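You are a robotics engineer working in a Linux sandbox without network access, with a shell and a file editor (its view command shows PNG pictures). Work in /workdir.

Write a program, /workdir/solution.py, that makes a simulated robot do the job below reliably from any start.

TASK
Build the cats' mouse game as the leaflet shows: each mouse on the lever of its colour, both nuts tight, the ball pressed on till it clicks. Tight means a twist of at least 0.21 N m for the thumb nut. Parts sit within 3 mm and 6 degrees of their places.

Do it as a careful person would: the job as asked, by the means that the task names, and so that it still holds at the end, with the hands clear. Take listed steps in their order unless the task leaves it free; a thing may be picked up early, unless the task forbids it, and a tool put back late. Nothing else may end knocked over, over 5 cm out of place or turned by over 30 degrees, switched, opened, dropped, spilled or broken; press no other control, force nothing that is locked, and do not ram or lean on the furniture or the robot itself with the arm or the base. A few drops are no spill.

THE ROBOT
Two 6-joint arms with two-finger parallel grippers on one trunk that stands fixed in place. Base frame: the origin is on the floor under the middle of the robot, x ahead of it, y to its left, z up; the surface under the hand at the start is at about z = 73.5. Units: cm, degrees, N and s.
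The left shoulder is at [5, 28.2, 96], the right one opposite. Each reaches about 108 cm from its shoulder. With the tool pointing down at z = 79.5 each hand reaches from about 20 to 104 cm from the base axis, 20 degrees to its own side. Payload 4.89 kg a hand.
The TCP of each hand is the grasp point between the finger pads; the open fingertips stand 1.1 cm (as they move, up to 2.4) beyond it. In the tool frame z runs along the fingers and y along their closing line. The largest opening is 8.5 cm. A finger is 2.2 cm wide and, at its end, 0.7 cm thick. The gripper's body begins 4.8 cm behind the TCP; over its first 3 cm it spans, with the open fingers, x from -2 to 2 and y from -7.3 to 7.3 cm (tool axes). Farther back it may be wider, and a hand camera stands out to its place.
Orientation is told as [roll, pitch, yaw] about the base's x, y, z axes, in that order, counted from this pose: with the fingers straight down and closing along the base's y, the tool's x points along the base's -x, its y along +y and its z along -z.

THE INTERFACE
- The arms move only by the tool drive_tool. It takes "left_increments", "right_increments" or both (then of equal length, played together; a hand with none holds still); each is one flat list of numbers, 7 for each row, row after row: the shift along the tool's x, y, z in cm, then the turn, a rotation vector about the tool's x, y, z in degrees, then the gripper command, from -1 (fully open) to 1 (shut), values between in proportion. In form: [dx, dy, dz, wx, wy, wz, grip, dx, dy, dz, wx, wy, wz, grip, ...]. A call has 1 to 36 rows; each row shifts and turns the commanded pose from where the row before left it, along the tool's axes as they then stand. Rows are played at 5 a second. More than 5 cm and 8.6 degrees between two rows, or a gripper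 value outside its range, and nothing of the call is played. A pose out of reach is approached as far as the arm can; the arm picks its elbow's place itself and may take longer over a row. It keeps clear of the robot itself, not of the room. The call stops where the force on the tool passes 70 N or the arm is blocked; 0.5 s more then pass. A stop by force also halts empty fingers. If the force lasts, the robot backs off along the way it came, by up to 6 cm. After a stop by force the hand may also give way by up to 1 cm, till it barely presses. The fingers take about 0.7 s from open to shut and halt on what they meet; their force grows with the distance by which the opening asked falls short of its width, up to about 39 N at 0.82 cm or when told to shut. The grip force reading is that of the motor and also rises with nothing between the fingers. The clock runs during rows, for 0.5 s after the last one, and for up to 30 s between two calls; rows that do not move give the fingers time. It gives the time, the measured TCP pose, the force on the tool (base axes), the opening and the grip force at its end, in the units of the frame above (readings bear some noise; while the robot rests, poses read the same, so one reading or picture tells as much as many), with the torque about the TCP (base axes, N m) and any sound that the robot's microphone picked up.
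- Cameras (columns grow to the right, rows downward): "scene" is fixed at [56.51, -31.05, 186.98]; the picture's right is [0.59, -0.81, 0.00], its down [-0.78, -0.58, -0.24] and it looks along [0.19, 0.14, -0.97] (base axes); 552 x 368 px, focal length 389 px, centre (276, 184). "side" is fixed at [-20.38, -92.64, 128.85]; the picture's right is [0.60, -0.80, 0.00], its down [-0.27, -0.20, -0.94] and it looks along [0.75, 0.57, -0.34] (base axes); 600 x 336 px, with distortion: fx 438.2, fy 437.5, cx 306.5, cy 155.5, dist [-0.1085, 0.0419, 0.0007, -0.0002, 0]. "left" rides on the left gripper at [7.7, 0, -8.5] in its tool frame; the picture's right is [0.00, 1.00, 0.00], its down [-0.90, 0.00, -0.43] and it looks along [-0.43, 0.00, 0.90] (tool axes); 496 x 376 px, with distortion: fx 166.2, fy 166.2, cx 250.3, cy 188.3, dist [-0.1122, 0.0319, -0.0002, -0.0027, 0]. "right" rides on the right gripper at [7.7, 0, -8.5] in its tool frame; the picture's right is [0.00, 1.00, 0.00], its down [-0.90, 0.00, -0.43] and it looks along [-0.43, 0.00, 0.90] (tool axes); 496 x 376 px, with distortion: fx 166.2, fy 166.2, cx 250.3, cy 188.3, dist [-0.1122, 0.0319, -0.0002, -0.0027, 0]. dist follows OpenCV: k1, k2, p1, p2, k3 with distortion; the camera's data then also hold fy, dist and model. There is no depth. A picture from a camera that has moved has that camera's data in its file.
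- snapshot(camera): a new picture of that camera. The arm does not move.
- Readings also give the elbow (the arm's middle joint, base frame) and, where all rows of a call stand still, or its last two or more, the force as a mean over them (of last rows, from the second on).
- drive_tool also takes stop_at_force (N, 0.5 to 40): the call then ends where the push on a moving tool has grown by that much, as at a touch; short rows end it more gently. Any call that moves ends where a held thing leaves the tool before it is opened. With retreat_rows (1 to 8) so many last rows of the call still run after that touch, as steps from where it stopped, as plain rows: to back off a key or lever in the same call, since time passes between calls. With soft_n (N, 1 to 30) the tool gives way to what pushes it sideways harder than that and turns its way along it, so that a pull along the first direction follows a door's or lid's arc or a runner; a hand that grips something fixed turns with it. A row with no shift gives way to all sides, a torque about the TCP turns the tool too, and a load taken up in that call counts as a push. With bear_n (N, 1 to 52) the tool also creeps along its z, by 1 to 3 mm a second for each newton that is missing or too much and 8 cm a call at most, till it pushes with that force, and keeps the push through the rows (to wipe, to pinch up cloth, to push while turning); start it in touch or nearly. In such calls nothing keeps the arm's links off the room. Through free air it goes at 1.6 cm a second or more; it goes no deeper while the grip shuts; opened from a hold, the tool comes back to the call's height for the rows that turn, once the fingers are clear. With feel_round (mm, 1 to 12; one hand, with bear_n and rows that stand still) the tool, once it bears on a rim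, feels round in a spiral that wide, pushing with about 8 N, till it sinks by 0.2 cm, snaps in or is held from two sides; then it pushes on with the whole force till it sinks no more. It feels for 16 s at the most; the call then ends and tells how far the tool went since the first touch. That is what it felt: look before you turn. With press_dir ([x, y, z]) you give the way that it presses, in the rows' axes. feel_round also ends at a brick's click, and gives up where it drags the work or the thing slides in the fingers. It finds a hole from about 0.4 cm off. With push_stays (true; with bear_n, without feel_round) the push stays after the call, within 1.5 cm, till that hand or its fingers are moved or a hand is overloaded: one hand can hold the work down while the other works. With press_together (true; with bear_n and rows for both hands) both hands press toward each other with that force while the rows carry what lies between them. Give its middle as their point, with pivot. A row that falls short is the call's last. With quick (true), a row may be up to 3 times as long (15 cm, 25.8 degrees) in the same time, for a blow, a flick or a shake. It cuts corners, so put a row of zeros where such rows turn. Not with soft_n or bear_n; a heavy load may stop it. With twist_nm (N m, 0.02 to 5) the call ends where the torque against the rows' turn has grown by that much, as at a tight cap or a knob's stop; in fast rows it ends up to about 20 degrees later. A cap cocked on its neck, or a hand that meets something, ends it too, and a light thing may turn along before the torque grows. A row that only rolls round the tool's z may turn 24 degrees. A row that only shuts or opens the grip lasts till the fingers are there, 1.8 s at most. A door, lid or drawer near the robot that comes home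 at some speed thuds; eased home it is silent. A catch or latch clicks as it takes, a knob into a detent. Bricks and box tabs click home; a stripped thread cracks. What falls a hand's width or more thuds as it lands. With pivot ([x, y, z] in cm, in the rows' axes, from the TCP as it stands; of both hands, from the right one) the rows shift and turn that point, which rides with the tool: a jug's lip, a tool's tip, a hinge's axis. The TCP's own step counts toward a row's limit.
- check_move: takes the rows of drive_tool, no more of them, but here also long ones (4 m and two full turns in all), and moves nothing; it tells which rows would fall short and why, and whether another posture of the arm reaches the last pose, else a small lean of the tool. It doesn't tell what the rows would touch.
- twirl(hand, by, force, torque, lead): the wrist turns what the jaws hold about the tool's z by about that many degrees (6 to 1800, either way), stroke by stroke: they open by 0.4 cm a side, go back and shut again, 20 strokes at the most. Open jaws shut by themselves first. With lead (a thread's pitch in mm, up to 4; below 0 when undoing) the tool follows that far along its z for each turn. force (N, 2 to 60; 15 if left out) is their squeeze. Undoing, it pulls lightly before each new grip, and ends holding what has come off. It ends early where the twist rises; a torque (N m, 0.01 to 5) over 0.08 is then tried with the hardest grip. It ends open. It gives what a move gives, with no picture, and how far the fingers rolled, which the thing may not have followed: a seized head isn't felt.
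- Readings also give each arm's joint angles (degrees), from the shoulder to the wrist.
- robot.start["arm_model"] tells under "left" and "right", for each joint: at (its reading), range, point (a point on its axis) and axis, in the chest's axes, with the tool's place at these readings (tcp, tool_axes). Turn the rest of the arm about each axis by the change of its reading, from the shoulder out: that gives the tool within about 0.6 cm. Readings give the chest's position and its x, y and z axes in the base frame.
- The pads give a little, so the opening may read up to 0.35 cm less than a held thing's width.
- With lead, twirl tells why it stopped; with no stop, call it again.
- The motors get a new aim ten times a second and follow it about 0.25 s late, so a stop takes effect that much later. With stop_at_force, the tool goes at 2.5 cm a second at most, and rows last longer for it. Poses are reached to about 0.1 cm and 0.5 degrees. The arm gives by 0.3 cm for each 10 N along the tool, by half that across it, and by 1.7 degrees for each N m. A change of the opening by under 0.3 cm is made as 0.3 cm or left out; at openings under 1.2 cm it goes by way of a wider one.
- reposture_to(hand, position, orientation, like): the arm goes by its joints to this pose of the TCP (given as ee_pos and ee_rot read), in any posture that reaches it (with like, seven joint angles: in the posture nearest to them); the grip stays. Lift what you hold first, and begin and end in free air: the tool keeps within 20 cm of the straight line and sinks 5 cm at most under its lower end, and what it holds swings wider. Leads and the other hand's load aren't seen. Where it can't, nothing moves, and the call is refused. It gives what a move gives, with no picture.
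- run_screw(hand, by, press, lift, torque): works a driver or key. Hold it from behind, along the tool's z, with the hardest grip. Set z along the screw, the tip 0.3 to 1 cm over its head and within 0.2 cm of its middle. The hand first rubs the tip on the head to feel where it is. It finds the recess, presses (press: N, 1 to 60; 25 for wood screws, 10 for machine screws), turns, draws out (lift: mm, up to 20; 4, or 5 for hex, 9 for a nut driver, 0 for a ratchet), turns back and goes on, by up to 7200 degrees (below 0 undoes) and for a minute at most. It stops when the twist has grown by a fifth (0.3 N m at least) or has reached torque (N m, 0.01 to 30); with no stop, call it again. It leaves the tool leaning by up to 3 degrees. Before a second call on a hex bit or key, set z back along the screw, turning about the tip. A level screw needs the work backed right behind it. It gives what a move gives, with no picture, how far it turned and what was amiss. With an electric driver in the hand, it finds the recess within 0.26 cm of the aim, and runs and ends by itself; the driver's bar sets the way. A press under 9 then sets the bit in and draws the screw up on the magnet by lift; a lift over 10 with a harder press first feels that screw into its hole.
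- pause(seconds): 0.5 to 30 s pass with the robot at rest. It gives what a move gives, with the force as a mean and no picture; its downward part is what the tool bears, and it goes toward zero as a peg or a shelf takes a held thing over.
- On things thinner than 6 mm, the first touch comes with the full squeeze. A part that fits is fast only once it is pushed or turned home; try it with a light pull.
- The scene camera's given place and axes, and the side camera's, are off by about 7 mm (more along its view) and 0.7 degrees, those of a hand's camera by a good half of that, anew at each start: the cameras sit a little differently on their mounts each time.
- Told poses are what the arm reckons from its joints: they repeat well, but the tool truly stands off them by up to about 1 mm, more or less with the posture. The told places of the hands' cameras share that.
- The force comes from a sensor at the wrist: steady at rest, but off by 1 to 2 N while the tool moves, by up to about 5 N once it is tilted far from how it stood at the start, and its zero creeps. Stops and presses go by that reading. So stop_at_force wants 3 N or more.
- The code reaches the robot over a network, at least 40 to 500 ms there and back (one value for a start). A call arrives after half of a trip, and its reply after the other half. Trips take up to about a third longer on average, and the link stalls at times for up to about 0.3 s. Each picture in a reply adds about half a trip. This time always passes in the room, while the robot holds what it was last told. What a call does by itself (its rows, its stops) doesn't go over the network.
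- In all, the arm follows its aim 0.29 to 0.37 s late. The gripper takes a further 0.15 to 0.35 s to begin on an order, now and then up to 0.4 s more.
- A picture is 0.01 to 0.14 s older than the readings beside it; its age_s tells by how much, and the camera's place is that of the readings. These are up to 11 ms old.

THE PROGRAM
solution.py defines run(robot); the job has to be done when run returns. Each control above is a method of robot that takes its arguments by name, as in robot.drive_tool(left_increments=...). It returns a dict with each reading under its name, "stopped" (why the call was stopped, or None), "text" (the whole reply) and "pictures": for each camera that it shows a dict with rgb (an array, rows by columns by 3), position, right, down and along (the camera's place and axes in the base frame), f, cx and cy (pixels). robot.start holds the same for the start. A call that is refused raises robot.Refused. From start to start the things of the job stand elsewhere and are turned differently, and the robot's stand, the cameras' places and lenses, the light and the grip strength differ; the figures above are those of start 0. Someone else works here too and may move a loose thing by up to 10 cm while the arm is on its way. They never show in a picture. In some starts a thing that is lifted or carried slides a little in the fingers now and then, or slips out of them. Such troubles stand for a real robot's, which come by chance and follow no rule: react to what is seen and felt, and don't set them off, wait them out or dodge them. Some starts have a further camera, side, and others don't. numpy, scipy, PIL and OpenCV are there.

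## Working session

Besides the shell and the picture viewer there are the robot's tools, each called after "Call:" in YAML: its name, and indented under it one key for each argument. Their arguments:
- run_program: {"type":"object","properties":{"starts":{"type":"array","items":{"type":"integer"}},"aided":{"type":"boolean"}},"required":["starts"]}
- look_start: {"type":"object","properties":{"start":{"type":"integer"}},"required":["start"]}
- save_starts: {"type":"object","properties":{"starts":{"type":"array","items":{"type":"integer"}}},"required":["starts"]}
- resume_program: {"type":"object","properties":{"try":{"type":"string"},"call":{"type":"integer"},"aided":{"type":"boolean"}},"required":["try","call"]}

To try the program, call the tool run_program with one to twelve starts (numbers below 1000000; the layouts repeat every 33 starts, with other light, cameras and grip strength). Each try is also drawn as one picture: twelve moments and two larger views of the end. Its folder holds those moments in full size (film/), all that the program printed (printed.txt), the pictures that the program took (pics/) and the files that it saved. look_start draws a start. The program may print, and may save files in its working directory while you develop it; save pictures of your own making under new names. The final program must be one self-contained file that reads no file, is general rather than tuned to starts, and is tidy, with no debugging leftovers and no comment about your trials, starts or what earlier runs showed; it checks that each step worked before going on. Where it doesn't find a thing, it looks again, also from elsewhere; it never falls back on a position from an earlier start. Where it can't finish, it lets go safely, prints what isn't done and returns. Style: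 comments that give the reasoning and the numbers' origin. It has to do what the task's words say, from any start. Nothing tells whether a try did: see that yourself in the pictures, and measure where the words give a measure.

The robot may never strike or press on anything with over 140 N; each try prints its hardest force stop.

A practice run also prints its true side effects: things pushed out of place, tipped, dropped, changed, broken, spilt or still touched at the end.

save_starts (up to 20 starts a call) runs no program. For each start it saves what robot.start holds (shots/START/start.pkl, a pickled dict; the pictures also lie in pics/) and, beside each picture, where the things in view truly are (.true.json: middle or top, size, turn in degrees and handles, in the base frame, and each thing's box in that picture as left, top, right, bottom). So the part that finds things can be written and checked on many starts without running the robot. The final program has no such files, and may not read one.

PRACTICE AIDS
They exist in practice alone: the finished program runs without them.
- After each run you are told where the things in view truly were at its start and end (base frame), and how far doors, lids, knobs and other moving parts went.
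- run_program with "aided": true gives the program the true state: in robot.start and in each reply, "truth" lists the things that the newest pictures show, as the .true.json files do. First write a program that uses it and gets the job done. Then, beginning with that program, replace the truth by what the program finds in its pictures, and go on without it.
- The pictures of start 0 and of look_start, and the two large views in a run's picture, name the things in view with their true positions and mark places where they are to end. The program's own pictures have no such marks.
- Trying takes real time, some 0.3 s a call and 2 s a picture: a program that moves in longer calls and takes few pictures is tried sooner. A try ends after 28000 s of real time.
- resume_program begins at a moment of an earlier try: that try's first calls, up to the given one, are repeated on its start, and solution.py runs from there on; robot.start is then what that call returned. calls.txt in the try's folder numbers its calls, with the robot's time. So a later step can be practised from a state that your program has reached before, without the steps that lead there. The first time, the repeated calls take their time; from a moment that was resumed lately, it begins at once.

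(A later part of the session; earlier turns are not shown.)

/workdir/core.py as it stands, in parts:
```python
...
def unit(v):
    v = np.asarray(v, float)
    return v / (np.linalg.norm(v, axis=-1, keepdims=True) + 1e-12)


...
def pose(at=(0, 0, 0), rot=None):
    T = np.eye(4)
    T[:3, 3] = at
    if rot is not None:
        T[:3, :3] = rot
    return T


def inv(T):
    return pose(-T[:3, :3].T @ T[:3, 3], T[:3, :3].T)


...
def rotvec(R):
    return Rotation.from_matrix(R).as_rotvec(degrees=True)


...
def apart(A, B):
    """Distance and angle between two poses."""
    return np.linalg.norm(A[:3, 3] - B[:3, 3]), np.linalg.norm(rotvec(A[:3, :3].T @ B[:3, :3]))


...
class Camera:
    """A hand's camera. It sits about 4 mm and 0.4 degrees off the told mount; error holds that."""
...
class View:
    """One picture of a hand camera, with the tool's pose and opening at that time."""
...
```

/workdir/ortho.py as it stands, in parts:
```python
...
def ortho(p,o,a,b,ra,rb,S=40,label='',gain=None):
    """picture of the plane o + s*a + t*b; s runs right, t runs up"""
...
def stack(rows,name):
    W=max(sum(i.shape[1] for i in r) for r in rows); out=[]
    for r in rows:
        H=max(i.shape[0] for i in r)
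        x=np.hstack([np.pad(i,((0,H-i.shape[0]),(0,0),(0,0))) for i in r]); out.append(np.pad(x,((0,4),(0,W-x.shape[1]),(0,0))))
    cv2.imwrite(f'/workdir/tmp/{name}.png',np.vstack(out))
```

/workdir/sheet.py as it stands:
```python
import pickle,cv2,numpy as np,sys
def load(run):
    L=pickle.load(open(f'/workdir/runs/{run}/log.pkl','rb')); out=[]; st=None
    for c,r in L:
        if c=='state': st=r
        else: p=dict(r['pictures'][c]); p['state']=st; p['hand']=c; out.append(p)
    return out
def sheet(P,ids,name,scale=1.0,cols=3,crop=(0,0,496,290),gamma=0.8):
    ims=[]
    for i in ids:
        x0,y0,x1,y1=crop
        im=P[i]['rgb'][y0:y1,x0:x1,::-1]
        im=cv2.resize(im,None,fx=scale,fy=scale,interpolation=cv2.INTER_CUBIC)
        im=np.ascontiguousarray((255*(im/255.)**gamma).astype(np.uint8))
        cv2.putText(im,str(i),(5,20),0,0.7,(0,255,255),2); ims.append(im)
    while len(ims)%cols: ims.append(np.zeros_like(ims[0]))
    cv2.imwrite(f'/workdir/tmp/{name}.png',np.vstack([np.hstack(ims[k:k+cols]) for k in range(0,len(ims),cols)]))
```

View /workdir/tmp/leaf_b.png

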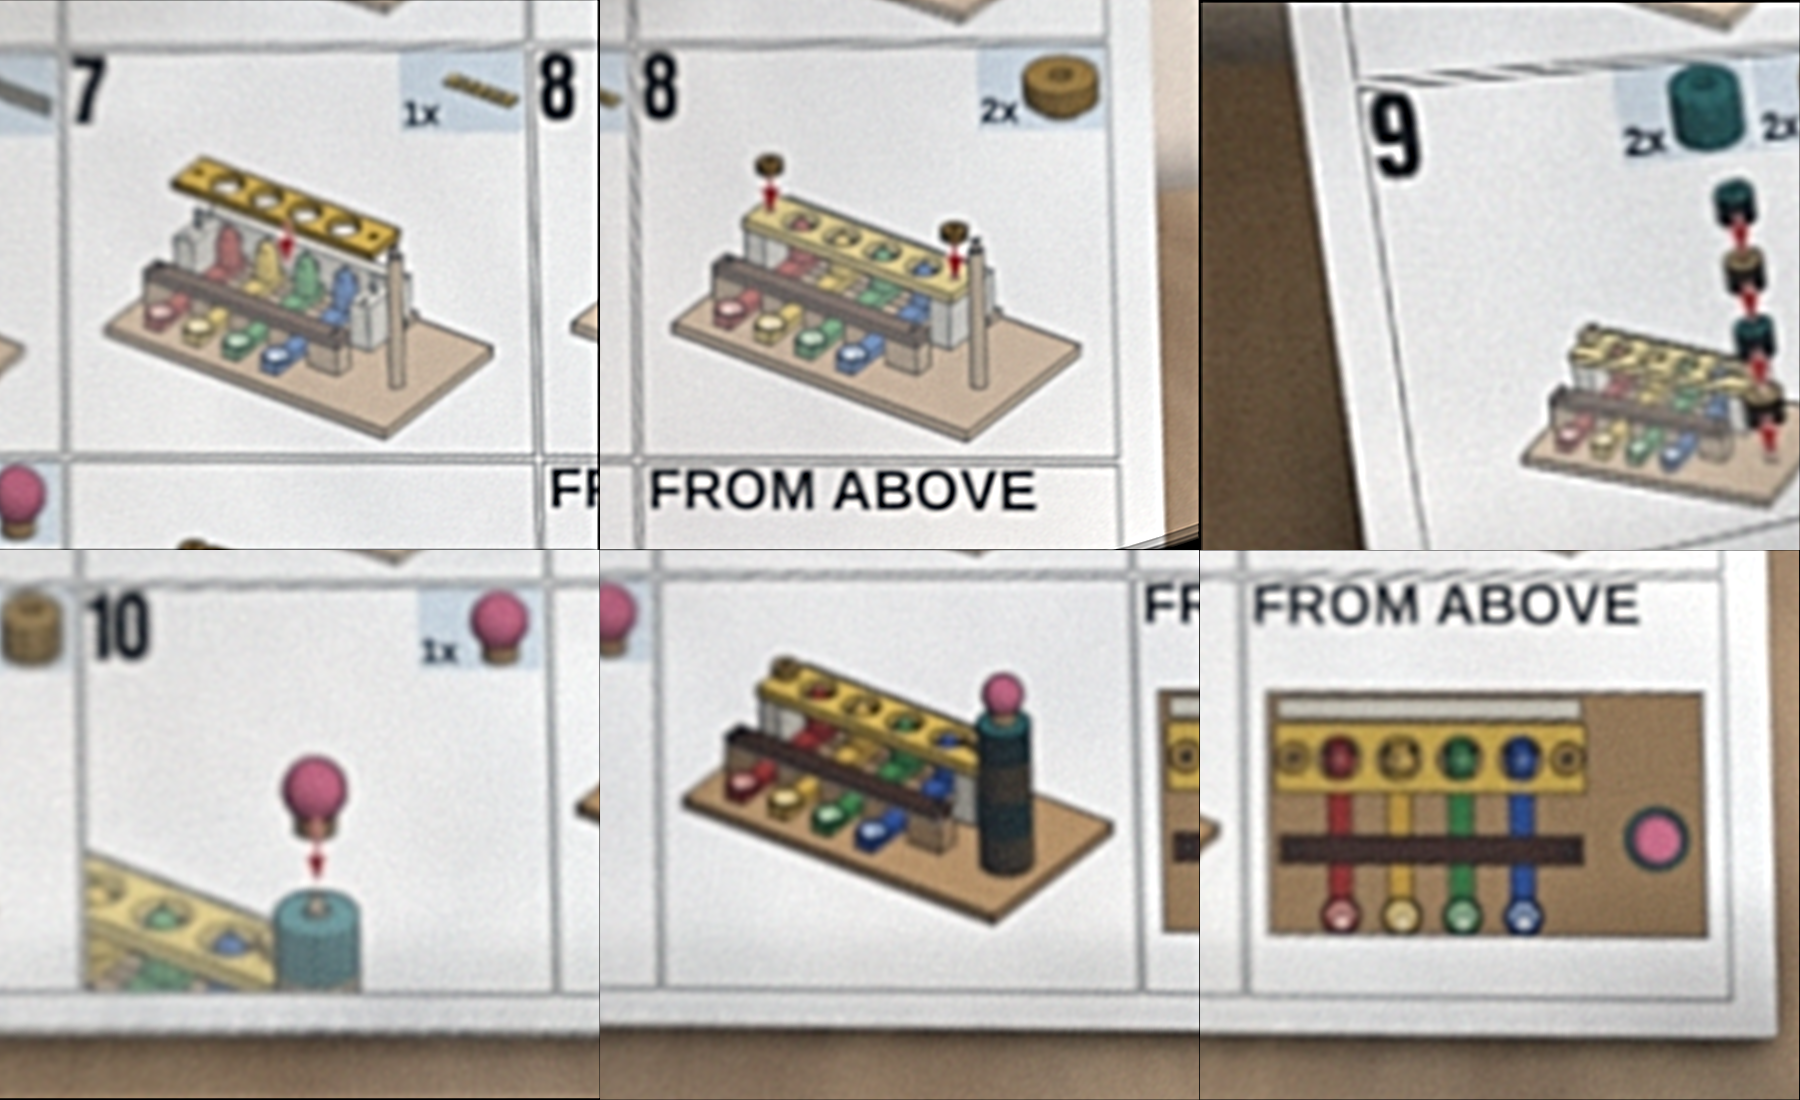

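```bash
cd /workdir && cat solution.py | sed -n 35,200p; python3 -c "
from sheet import *
P=load('006_start0')
print(len(P))
sheet(P,[0,1,2,3,4,5,6,7,8,9,10,11],'a',1.2,3,(0,0,496,376))
"
```

```text
    """camera at dist from target; the target lies `off` degrees above the picture's middle"""
    R=R_of(rpy); a=np.radians(25.5-off)
    d=R@np.array([-np.sin(a),0,np.cos(a)])
    return np.array(target)-d*dist-R@CAM,R
import numpy as np
from scipy.spatial.transform import Rotation as Rot
class Kin:
    def __init__(s,start,h):
        m=start['arm_model'][h]
        s.idx=[0,1,3,4,5,6]
        s.at=np.array(m['at'])[s.idx]; s.range=np.array(m['range'])[s.idx]
        C=np.array(start['chest axes']).T; c=np.array(start['chest position'])
        s.pt=np.array(m['point'])[s.idx]@C.T+c; s.ax=np.array(m['axis'])[s.idx]@C.T
        s.ax/=np.linalg.norm(s.ax,axis=1)[:,None]
        s.tcp=C@np.array(m['tcp'])+c; s.R=C@np.array(m['tool_axes']).T
    def fk(s,q):
        R=np.eye(3);t=np.zeros(3);pts=[];axs=[]
        Rs=Rot.from_rotvec(s.ax*np.radians(q-s.at)[:,None]).as_matrix()
        for i in range(6):
            pts.append(R@s.pt[i]+t);axs.append(R@s.ax[i])
            t=t+R@(s.pt[i]-Rs[i]@s.pt[i]);R=R@Rs[i]
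        return R@s.tcp+t,R@s.R,np.array(pts),np.array(axs)
    def ik(s,p,R,q):
        q=np.array(q,float)
        for it in range(40):
            P,Q,pts,axs=s.fk(q)
            e=np.r_[p-P,20*Rot.from_matrix(R@Q.T).as_rotvec()]
            if np.linalg.norm(e)<0.01: return q
            J=np.r_[np.cross(axs,P-pts).T,20*axs.T]
            dq=np.degrees(np.linalg.solve(J.T@J+0.3*np.eye(6),J.T@e))
            q=q+dq*min(1,25/np.abs(dq).max())
            q=np.clip(q,s.range[:,0],s.range[:,1])
        return None
import time
def run(robot):
    t0=time.time()
    b=Bot(robot); h='right'; k=Kin(robot.start,h)
    def shot(p,rpy):
        R=R_of(rpy); p=np.array(p,float)
        q=k.ik(p,R,np.array(b.last[h+'_joint angles'])[k.idx])
        if q is None or q[2]<8: print('skip',p,rpy); return
        b.go(h,p,R); b.log.append(('state',b.last)); b.snap(h)
    # base centre (88.7,-18); post near (87,-32) top 93.2; studs top ~84
    for yaw in (0,60,120,60,0,-60,-120,-60): shot([82,-22,100],[0,0,yaw])
    for rpy in ([20,0,0],[-20,0,0],[0,20,0],[0,-25,0]): shot([82,-22,100],rpy)
    shot([85,-12,98],[0,0,0])
    shot([85,-15,87],[0,0,0])
    shot([85,-15,81],[0,0,0])
    shot([85,-8,81],[0,0,0])
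    shot([90,-8,82],[0,-15,0])
    shot([92,-12,87],[0,-15,0])
    shot([99,-13,84],[0,-25,0])
    shot([101,-18,87],[0,-25,0])
    shot([101,-18,98],[0,-25,0])
    shot([92,-26,98],[0,0,0])
    shot([88,-28,98],[0,-25,0])
    shot([84,-28,98],[0,-55,0])
    shot([76,-20,95],[0,-45,0])
    shot([80,-14,83],[0,-45,0])
    shot([80,-22,83],[0,-45,0])
    shot([80,-28,83],[0,-45,0])
    shot([76,-20,100],[0,0,0])
    shot([86,-15,100],[0,0,90])
    shot([86,-12,86],[0,0,90])
    shot([86,-6,86],[0,0,90])
    shot([86,-15,100],[0,0,45])
    shot([86,-15,100],[0,0,-45])
    shot([86,-13,99],[0,0,-90])
    shot([86,-13,88],[0,0,-90])
    shot([86,-18,87],[0,0,-90])
    shot([86,-15,100],[0,0,-45])
    shot([86,-42,100],[0,0,0])
    # levers, wall
    shot([92,-45,88],[0,0,0])
    shot([92,-43,80.5],[0,0,0])
    shot([88,-43,80.5],[0,-35,0])
    shot([92,-45,88],[0,0,0])
    shot([91,-46,84],[0,0,90])
    shot([91,-52,84],[0,-30,90])
    shot([88,-57,85],[0,0,45])
    shot([88,-57,85],[0,0,0])
    shot([78,-57,84],[0,-30,0])
    # drum, nut, mice, ball, lid
    shot([72,-55,82],[0,0,0])
    shot([70,-62,78],[0,-20,0])
    shot([66,-50,81],[0,-20,0])
    shot([64,-36,80],[0,0,0])
    shot([64,-34,80],[0,-30,80])
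    shot([64,-24,81],[0,0,0])
    shot([66,-22,81],[0,-40,0])
    shot([74,-18,82],[0,0,0])
    shot([64,-26,81],[0,-30,-80])
    shot([64,-36,80],[0,-30,-80])
    b.save()
    print(time.time()-t0)
57
```

View /workdir/tmp/a.png

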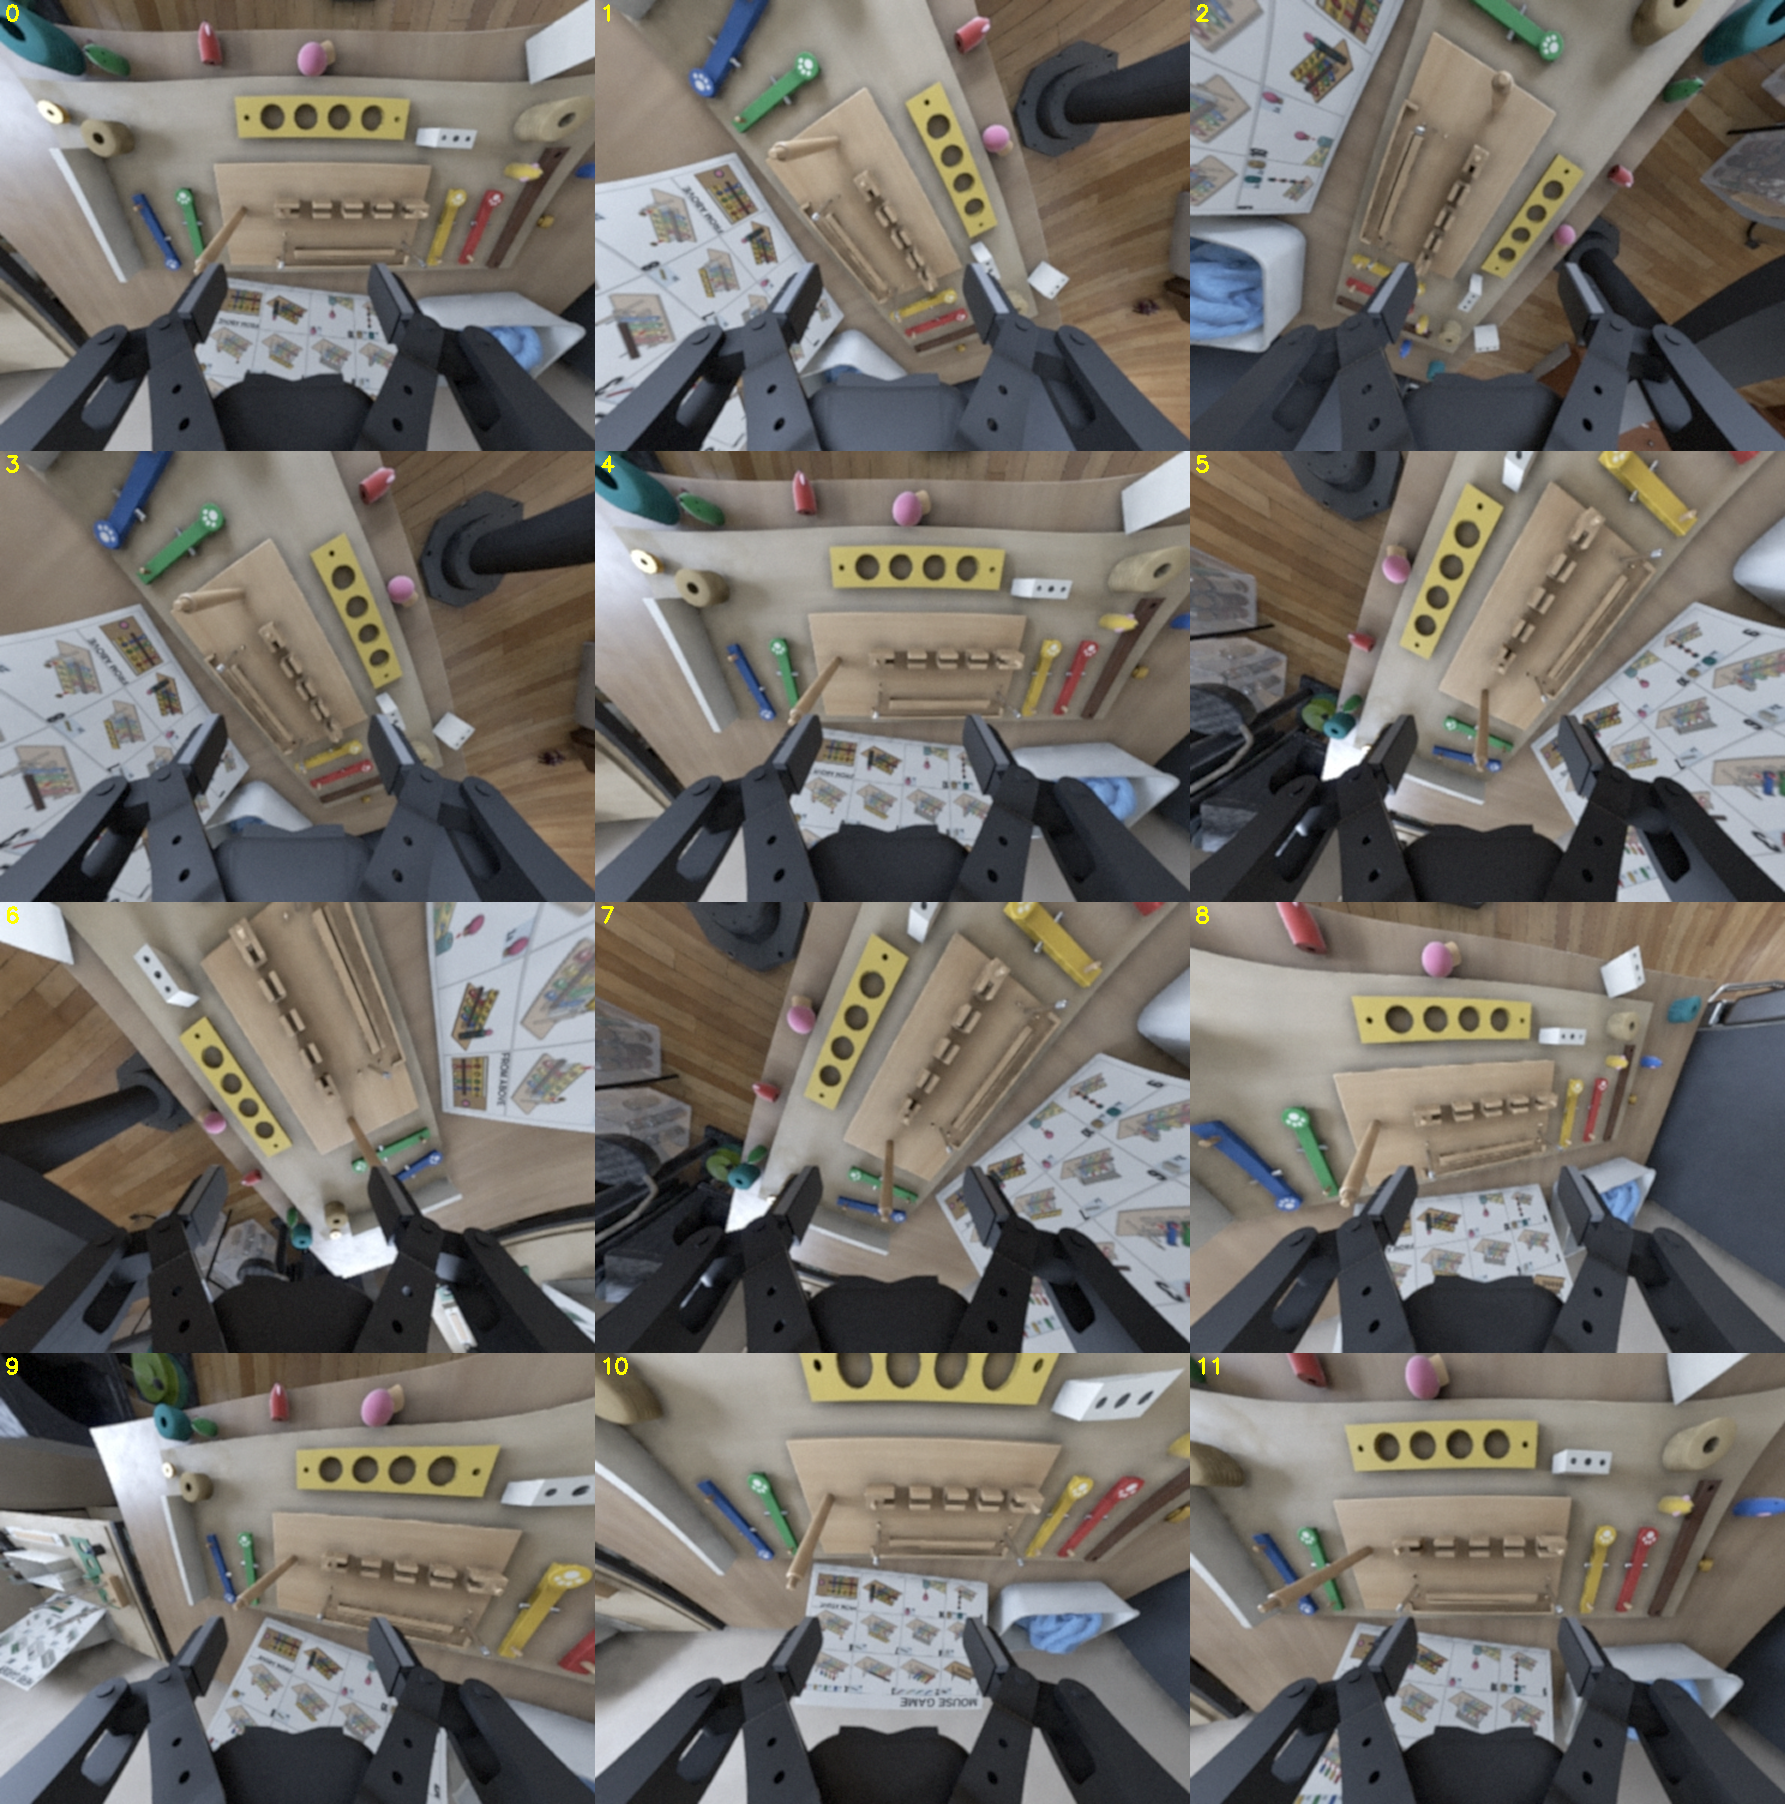

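```bash
cd /workdir && ls runs/005_start0 runs/005_start0/pics | head -40; python3 -c "
import pickle,numpy as np
s=pickle.load(open('shots/0/start.pkl','rb'))
print([k for k in s])
for h in('left','right'):
  m=s['arm_model'][h]
  for k in m: print(h,k,np.round(m[k],3).tolist() if not isinstance(m[k],str) else m[k])
"
```

```text
runs/005_start0:
calls.txt
film
film.png
log.pkl
pics
printed.txt
solution.py

runs/005_start0/pics:
000_left.json
000_left.png
000_right.json
000_right.png
000_scene.json
000_scene.png
000_side.json
000_side.png
093_left.json
093_left.png
094_right.json
094_right.png
096_left.json
096_left.png
097_right.json
097_right.png
100_left.json
100_left.png
101_right.json
101_right.png
104_left.json
104_left.png
105_right.json
105_right.png
108_left.json
108_left.png
109_right.json
109_right.png
111_left.json
111_left.png
['stopped', 'text', 'time', 'left_ee_pos', 'left_ee_rot', 'left_ft_force', 'left_moment', 'left_width', 'left_gripper_force', 'left_joint angles', 'left_elbow', 'right_ee_pos', 'right_ee_rot', 'right_ft_force', 'right_moment', 'right_width', 'right_gripper_force', 'right_joint angles', 'right_elbow', 'chest position', 'chest axes', 'pictures', 'arm_model']
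left at [4.34, 7.64, 0.0, 94.63, 102.32, 89.97, 4.33]
left range [[-170.0, 170.0], [-95.0, 112.0], [0.0, 0.0], [2.0, 164.0], [-66.0, 273.0], [-170.0, 170.0], [-175.0, 175.0]]
left point [[6.0, 42.0, 0.0], [4.96, 28.24, 0.0], [4.96, 28.24, 0.0], [11.58, 40.87, 42.12], [49.78, 37.97, 33.79], [48.82, 25.31, 33.79], [58.79, 24.55, 23.8]]
left axis [[0.0, 0.0, -1.0], [0.076, 0.997, 0.0], [0.0, 0.0, 0.0], [0.076, 0.997, 0.0], [-0.076, -0.997, 0.0], [0.997, -0.076, 0.001], [-0.001, 0.0, 1.0]]Traceback (most recent call last):
  File "<string>", line 7, in <module>
    for k in m: print(h,k,np.round(m[k],3).tolist() if not isinstance(m[k],str) else m[k])
                          ~~~~~~~~^^^^^^^^
    return _wrapfunc(a, 'round', decimals=decimals, out=out)
    return _wrapit(obj, method, *args, **kwds)
    result = getattr(arr, method)(*args, **kwds)
numpy._core._exceptions._UFuncOutputCastingError: Cannot cast ufunc 'multiply' output from dtype('float64') to dtype('bool') with casting rule 'same_kind'
```

```bash
cd /workdir && cat > src/50_arm.py <<'EOF'
# ----------------------------------------------------------------------------------------------
# The arms.
# ----------------------------------------------------------------------------------------------

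DOWN = np.diag([-1.0, 1.0, -1.0])  # the tool at roll, pitch and yaw 0
OPEN = 8.5


def tool_pose(at, angles=(0, 0, 0)):
    return pose(at, Rotation.from_euler("xyz", angles, degrees=True).as_matrix() @ DOWN)


def angles_of(T):
    return Rotation.from_matrix(T[:3, :3] @ DOWN).as_euler("xyz", degrees=True)


def line(A, B, step, angle_step=8.0):
    """Poses from A (left out) to B. Roll, pitch and yaw change evenly, so the wrist never goes
    round the back, where its joint ends."""
    a, b = angles_of(A), angles_of(B)
    count = int(max(np.linalg.norm(B[:3, 3] - A[:3, 3]) / step,
                    np.linalg.norm(b - a) / angle_step)) + 1
    return [tool_pose(A[:3, 3] + s * (B[:3, 3] - A[:3, 3]), a + s * (b - a))
            for s in np.arange(1, count + 1) / count]


class Arm:
    """One arm: where its links go, how it is driven, and its camera."""

    # Link lengths from arm_model: upper arm, forearm, sideways step, wrist link, wrist to TCP.
    UPPER, FORE, SIDE, WRIST, HAND = 42.5, 39.2, 13.3, 10.0, 24.2

    def __init__(self, robot, name):
        self.robot, self.name, self.side = robot, name, 1 if name == "left" else -1
        self.reply, self.camera = robot.start, Camera()
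        self.shoulder = (np.array(robot.start["chest position"]) + np.array(
            robot.start["arm_model"][name]["point"][0]) @ np.array(robot.start["chest axes"]))
        self.aim, self.asked = self.tool, OPEN  # the commanded pose and opening

    def read(self, key):
        return np.array(self.reply[f"{self.name}_{key}"], float)

    @property
    def tool(self):
        return tool_pose(self.read("ee_pos"), self.read("ee_rot"))

    @property
    def opening(self):
        return float(self.read("width"))

    def posture(self, T):
        """For a tool pose: the stretch of the arm (1 is straight), the last joint's angle, and
        the points that its wrist and forearm run through."""
        along = T[:3, 2]
        wrist = T[:3, 3] - self.HAND * along
        x, y, _ = wrist - self.shoulder
        bearing = np.arctan2(y, x) + self.side * np.arcsin(min(self.SIDE / np.hypot(x, y), 1))
        across = np.array([-np.sin(bearing), np.cos(bearing), 0])
        link = unit(np.cross(along, across))
        bend = wrist - self.WRIST * link
        end = bend + self.side * self.SIDE * across
        roll = np.degrees(np.arctan2(link @ -T[:3, 1], link @ -T[:3, 0]))
        stretch = np.linalg.norm(end - self.shoulder) / (self.UPPER + self.FORE)
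        return stretch, roll, [wrist + 8 * along, wrist, bend, end,
                               end + 20 * unit(self.shoulder - end)]

    def rows(self, path):
        rows, last = [], self.aim
        for T in path:
            step = inv(last) @ T
            rows += [*step[:3, 3], *rotvec(step[:3, :3]), 1 - 2 * self.asked / OPEN]
            last = T
        return [float(value) for value in rows]

    def note(self, reply, goal):
        """Keeps the commanded pose: by reckoning, which has no noise, unless the tool is elsewhere."""
        self.reply = reply
        distance, turning = apart(goal, self.tool)
        self.aim = self.tool if reply["stopped"] or distance > 0.15 or turning > 0.6 else goal

    def play(self, path, **options):
        """Drives through the poses; returns why it was stopped, or None."""
        for first in range(0, len(path), 36):
            piece = path[first:first + 36]
            self.note(self.robot.drive_tool(**{f"{self.name}_increments": self.rows(piece)},
                                            **options), piece[-1])
            if self.reply["stopped"]:
                break
        return self.reply["stopped"]

    def go(self, *goals, step=4.0, **options):
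        path = [self.aim]
        for goal in goals:
            path += line(path[-1], goal, step)
        return self.play(path[1:], **options)

    def grip(self, opening):
        self.asked = float(np.clip(opening, 0, OPEN))
        self.play([self.aim] * 2)
        return self.opening

    def look(self):
        picture = self.robot.snapshot(camera=self.name)["pictures"][self.name]
        return View(picture, self.camera, self.opening)
EOF
cat build.sh
cat > exp.sh <<'EOF'
#!/bin/bash
# exp.sh file : solution.py = core + experiment
cd /workdir && ./build.sh && cat core.py $1 > solution.py && python3 -m py_compile solution.py && wc -l solution.py
EOF
chmod +x exp.sh; mkdir -p exp
cat > exp/hand.py <<'EOF'
import pickle
def run(robot):
    L,R=Arm(robot,'left'),Arm(robot,'right'); out=[]
    R.go(tool_pose((66,-14,100)))
    L.go(tool_pose((66,7,108),(0,-65,-90)))
    print(L.tool, L.posture(L.tool)[:2], L.read('joint angles'))
    for yaw in (0,90,-90):
        R.go(tool_pose((66,-14,100),(0,0,yaw))); R.play([R.aim]*3)
        print(R.posture(R.tool)[:2], R.read('joint angles'))
        for o in ((8.5,5.2,2.7,0) if yaw==90 else (8.5,2.7)):
            t=R.reply['time']; R.grip(o); print(o,R.opening,R.reply['time']-t); R.play([R.aim]*5); print(R.opening)
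            out.append((yaw,o,R.tool,robot.snapshot(camera='left')['pictures']['left'],robot.snapshot(camera='right')['pictures']['right']))
    pickle.dump(out,open('hand.pkl','wb'))
EOF
./exp.sh exp/hand.py
```

```text
#!/bin/bash
cd /workdir; cat src/*.py > core.py
549 solution.py
```

Call:
run_program:
  starts: [0]
  aided: true

```text
start 0: the program ran to its end; ended at 55 s after 40 calls; force stops 0; side effects: none; picture: runs/007_start0/film.png
truly, at the start (base frame, cm): beech base middle [88.7, -18.0, 83.8], turned -90.0 degrees; red lever middle [91.0, 13.8, 75.7], turned -90.0 degrees; red mouse middle [62.5, -34.4, 74.8], turned -85.0 degrees; yellow lever middle [91.0, 6.3, 75.7], turned -90.0 degrees; yellow mouse middle [79.3, 16.4, 76.6], turned 163.0 degrees; green lever middle [91.0, -42.3, 75.7], turned -90.0 degrees; green mouse middle [64.3, -48.7, 75.7], turned 166.0 degrees; blue lever middle [92.0, -50.1, 75.7], turned 102.0 degrees; blue mouse middle [79.6, 30.4, 75.7], turned -68.0 degrees; keeper bar middle [88.0, 21.5, 75.0], turned 0.0 degrees; back wall middle [88.0, -57.5, 77.1], turned 0.0 degrees; side block middle [63.5, 12.3, 76.7], turned 120.0 degrees; side block middle [74.4, -0.2, 77.1], turned 0.0 degrees; cheese lid middle [72.1, -18.6, 75.0], turned -90.0 degrees; beige sisal drum middle [72.0, 15.8, 76.4], turned -180.0 degrees; teal sisal drum middle [63.2, -55.9, 75.5], turned 96.0 degrees
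truly, at the end (base frame, cm): beech base middle [88.7, -18.0, 83.8], turned -90.0 degrees; red lever middle [91.0, 13.8, 75.7], turned -90.0 degrees; red mouse middle [62.5, -34.4, 74.8], turned -85.0 degrees; yellow lever middle [91.0, 6.3, 75.7], turned -90.0 degrees; yellow mouse middle [79.3, 16.4, 76.6], turned 163.0 degrees; green lever middle [91.0, -42.3, 75.7], turned -90.0 degrees; green mouse middle [64.3, -48.7, 75.7], turned 166.0 degrees; blue lever middle [92.0, -50.1, 75.7], turned 102.0 degrees; blue mouse middle [79.6, 30.4, 75.7], turned -68.0 degrees; keeper bar middle [88.0, 21.5, 75.0], turned 0.0 degrees; back wall middle [88.0, -57.5, 77.1], turned 0.0 degrees; side block middle [63.5, 12.3, 76.7], turned 120.0 degrees; side block middle [74.4, -0.2, 77.1], turned 0.0 degrees; cheese lid middle [72.1, -18.6, 75.0], turned -90.0 degrees; beige sisal drum middle [72.0, 15.8, 76.4], turned -180.0 degrees; teal sisal drum middle [63.2, -55.9, 75.5], turned 96.0 degrees
[[ 3.67418397e-03  9.99992921e-01  8.11152822e-04  6.60000000e+01]
 [ 4.21019782e-01 -8.11152822e-04 -9.07051093e-01  7.04000000e+00]
 [-9.07044014e-01  3.67418397e-03 -4.21019782e-01  1.07970000e+02]
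 [ 0.00000000e+00  0.00000000e+00  0.00000000e+00  1.00000000e+00]] (np.float64(0.6688623825313819), np.float64(-90.79838306316411)) [ -0.4  20.4   0.   96.2 115.9  24.9 -91. ]
(np.float64(0.7554908236357066), np.float64(-13.468037781068649)) [ 13.4  23.8   0.   82.1 105.8  90.   13.4]
8.5 8.51 1.299999999999999
8.51
2.7 2.69 2.700000000000001
2.69
(np.float64(0.7555459502216705), np.float64(76.33208899458423)) [ 13.4  23.8   0.   82.  105.7  89.9 -76.5]
8.5 8.51 2.099999999999998
8.51
5.2 5.25 2.3999999999999986
5.25
2.7 2.72 2.5
2.72
0 0.0 2.5
0.0
(np.float64(0.7560399013824304), np.float64(-103.26610917739785)) [ 13.4  23.8   0.   81.9 105.6  90.  103.2]
8.5 8.51 2.1000000000000014
8.51
2.7 2.72 2.5
2.72
```

```bash
cd /workdir && cat geo.py; cat > h1.py <<'EOF'
from core import *
import pickle
from ortho import *
H=pickle.load(open('runs/007_start0/hand.pkl','rb'))
rows=[]
for yaw,o,T,pl,pr in H:
    a=T[:3,0] if yaw==0 else T[:3,1]
    rows.append(ortho(pl,T[:3,3],a,-T[:3,2],(-11,12),(-4,26),26,f'{yaw} {o}'))
stack([[rows[0],rows[2],rows[3]],[rows[4],rows[5],rows[6]]],'a')
EOF
python3 h1.py
```

```text
import numpy as np, cv2
def K(c): return np.array([[c['f'],0,c['cx']],[0,c.get('fy',c['f']),c['cy']],[0,0,1.]])
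def Rc(c): return np.array([c['right'],c['down'],c['along']],float).T
def ray(c,uv):
    uv=np.array(uv,float).reshape(-1,1,2)
    n=cv2.undistortPointsIter(uv,K(c),np.array(c.get('dist',[0]*5),float),None,None,(3,50,1e-9)).reshape(-1,2)
    d=np.c_[n,np.ones(len(n))]@Rc(c).T
    return d/np.linalg.norm(d,axis=1)[:,None]
def proj(c,P):
    P=np.array(P,float).reshape(-1,3)
    q=(P-np.array(c['position']))@Rc(c)
    return cv2.projectPoints(q,np.zeros(3),np.zeros(3),K(c),np.array(c.get('dist',[0]*5),float))[0].reshape(-1,2)
def onz(c,uv,z):
    d=ray(c,uv); p=np.array(c['position'])
    return p+d*((z-p[2])/d[:,2])[:,None]
def tri(obs):
    A=np.zeros((3,3));b=np.zeros(3)
    for c,uv in obs:
        d=ray(c,uv)[0];M=np.eye(3)-np.outer(d,d);A+=M;b+=M@np.array(c['position'])
    return np.linalg.solve(A,b)
```

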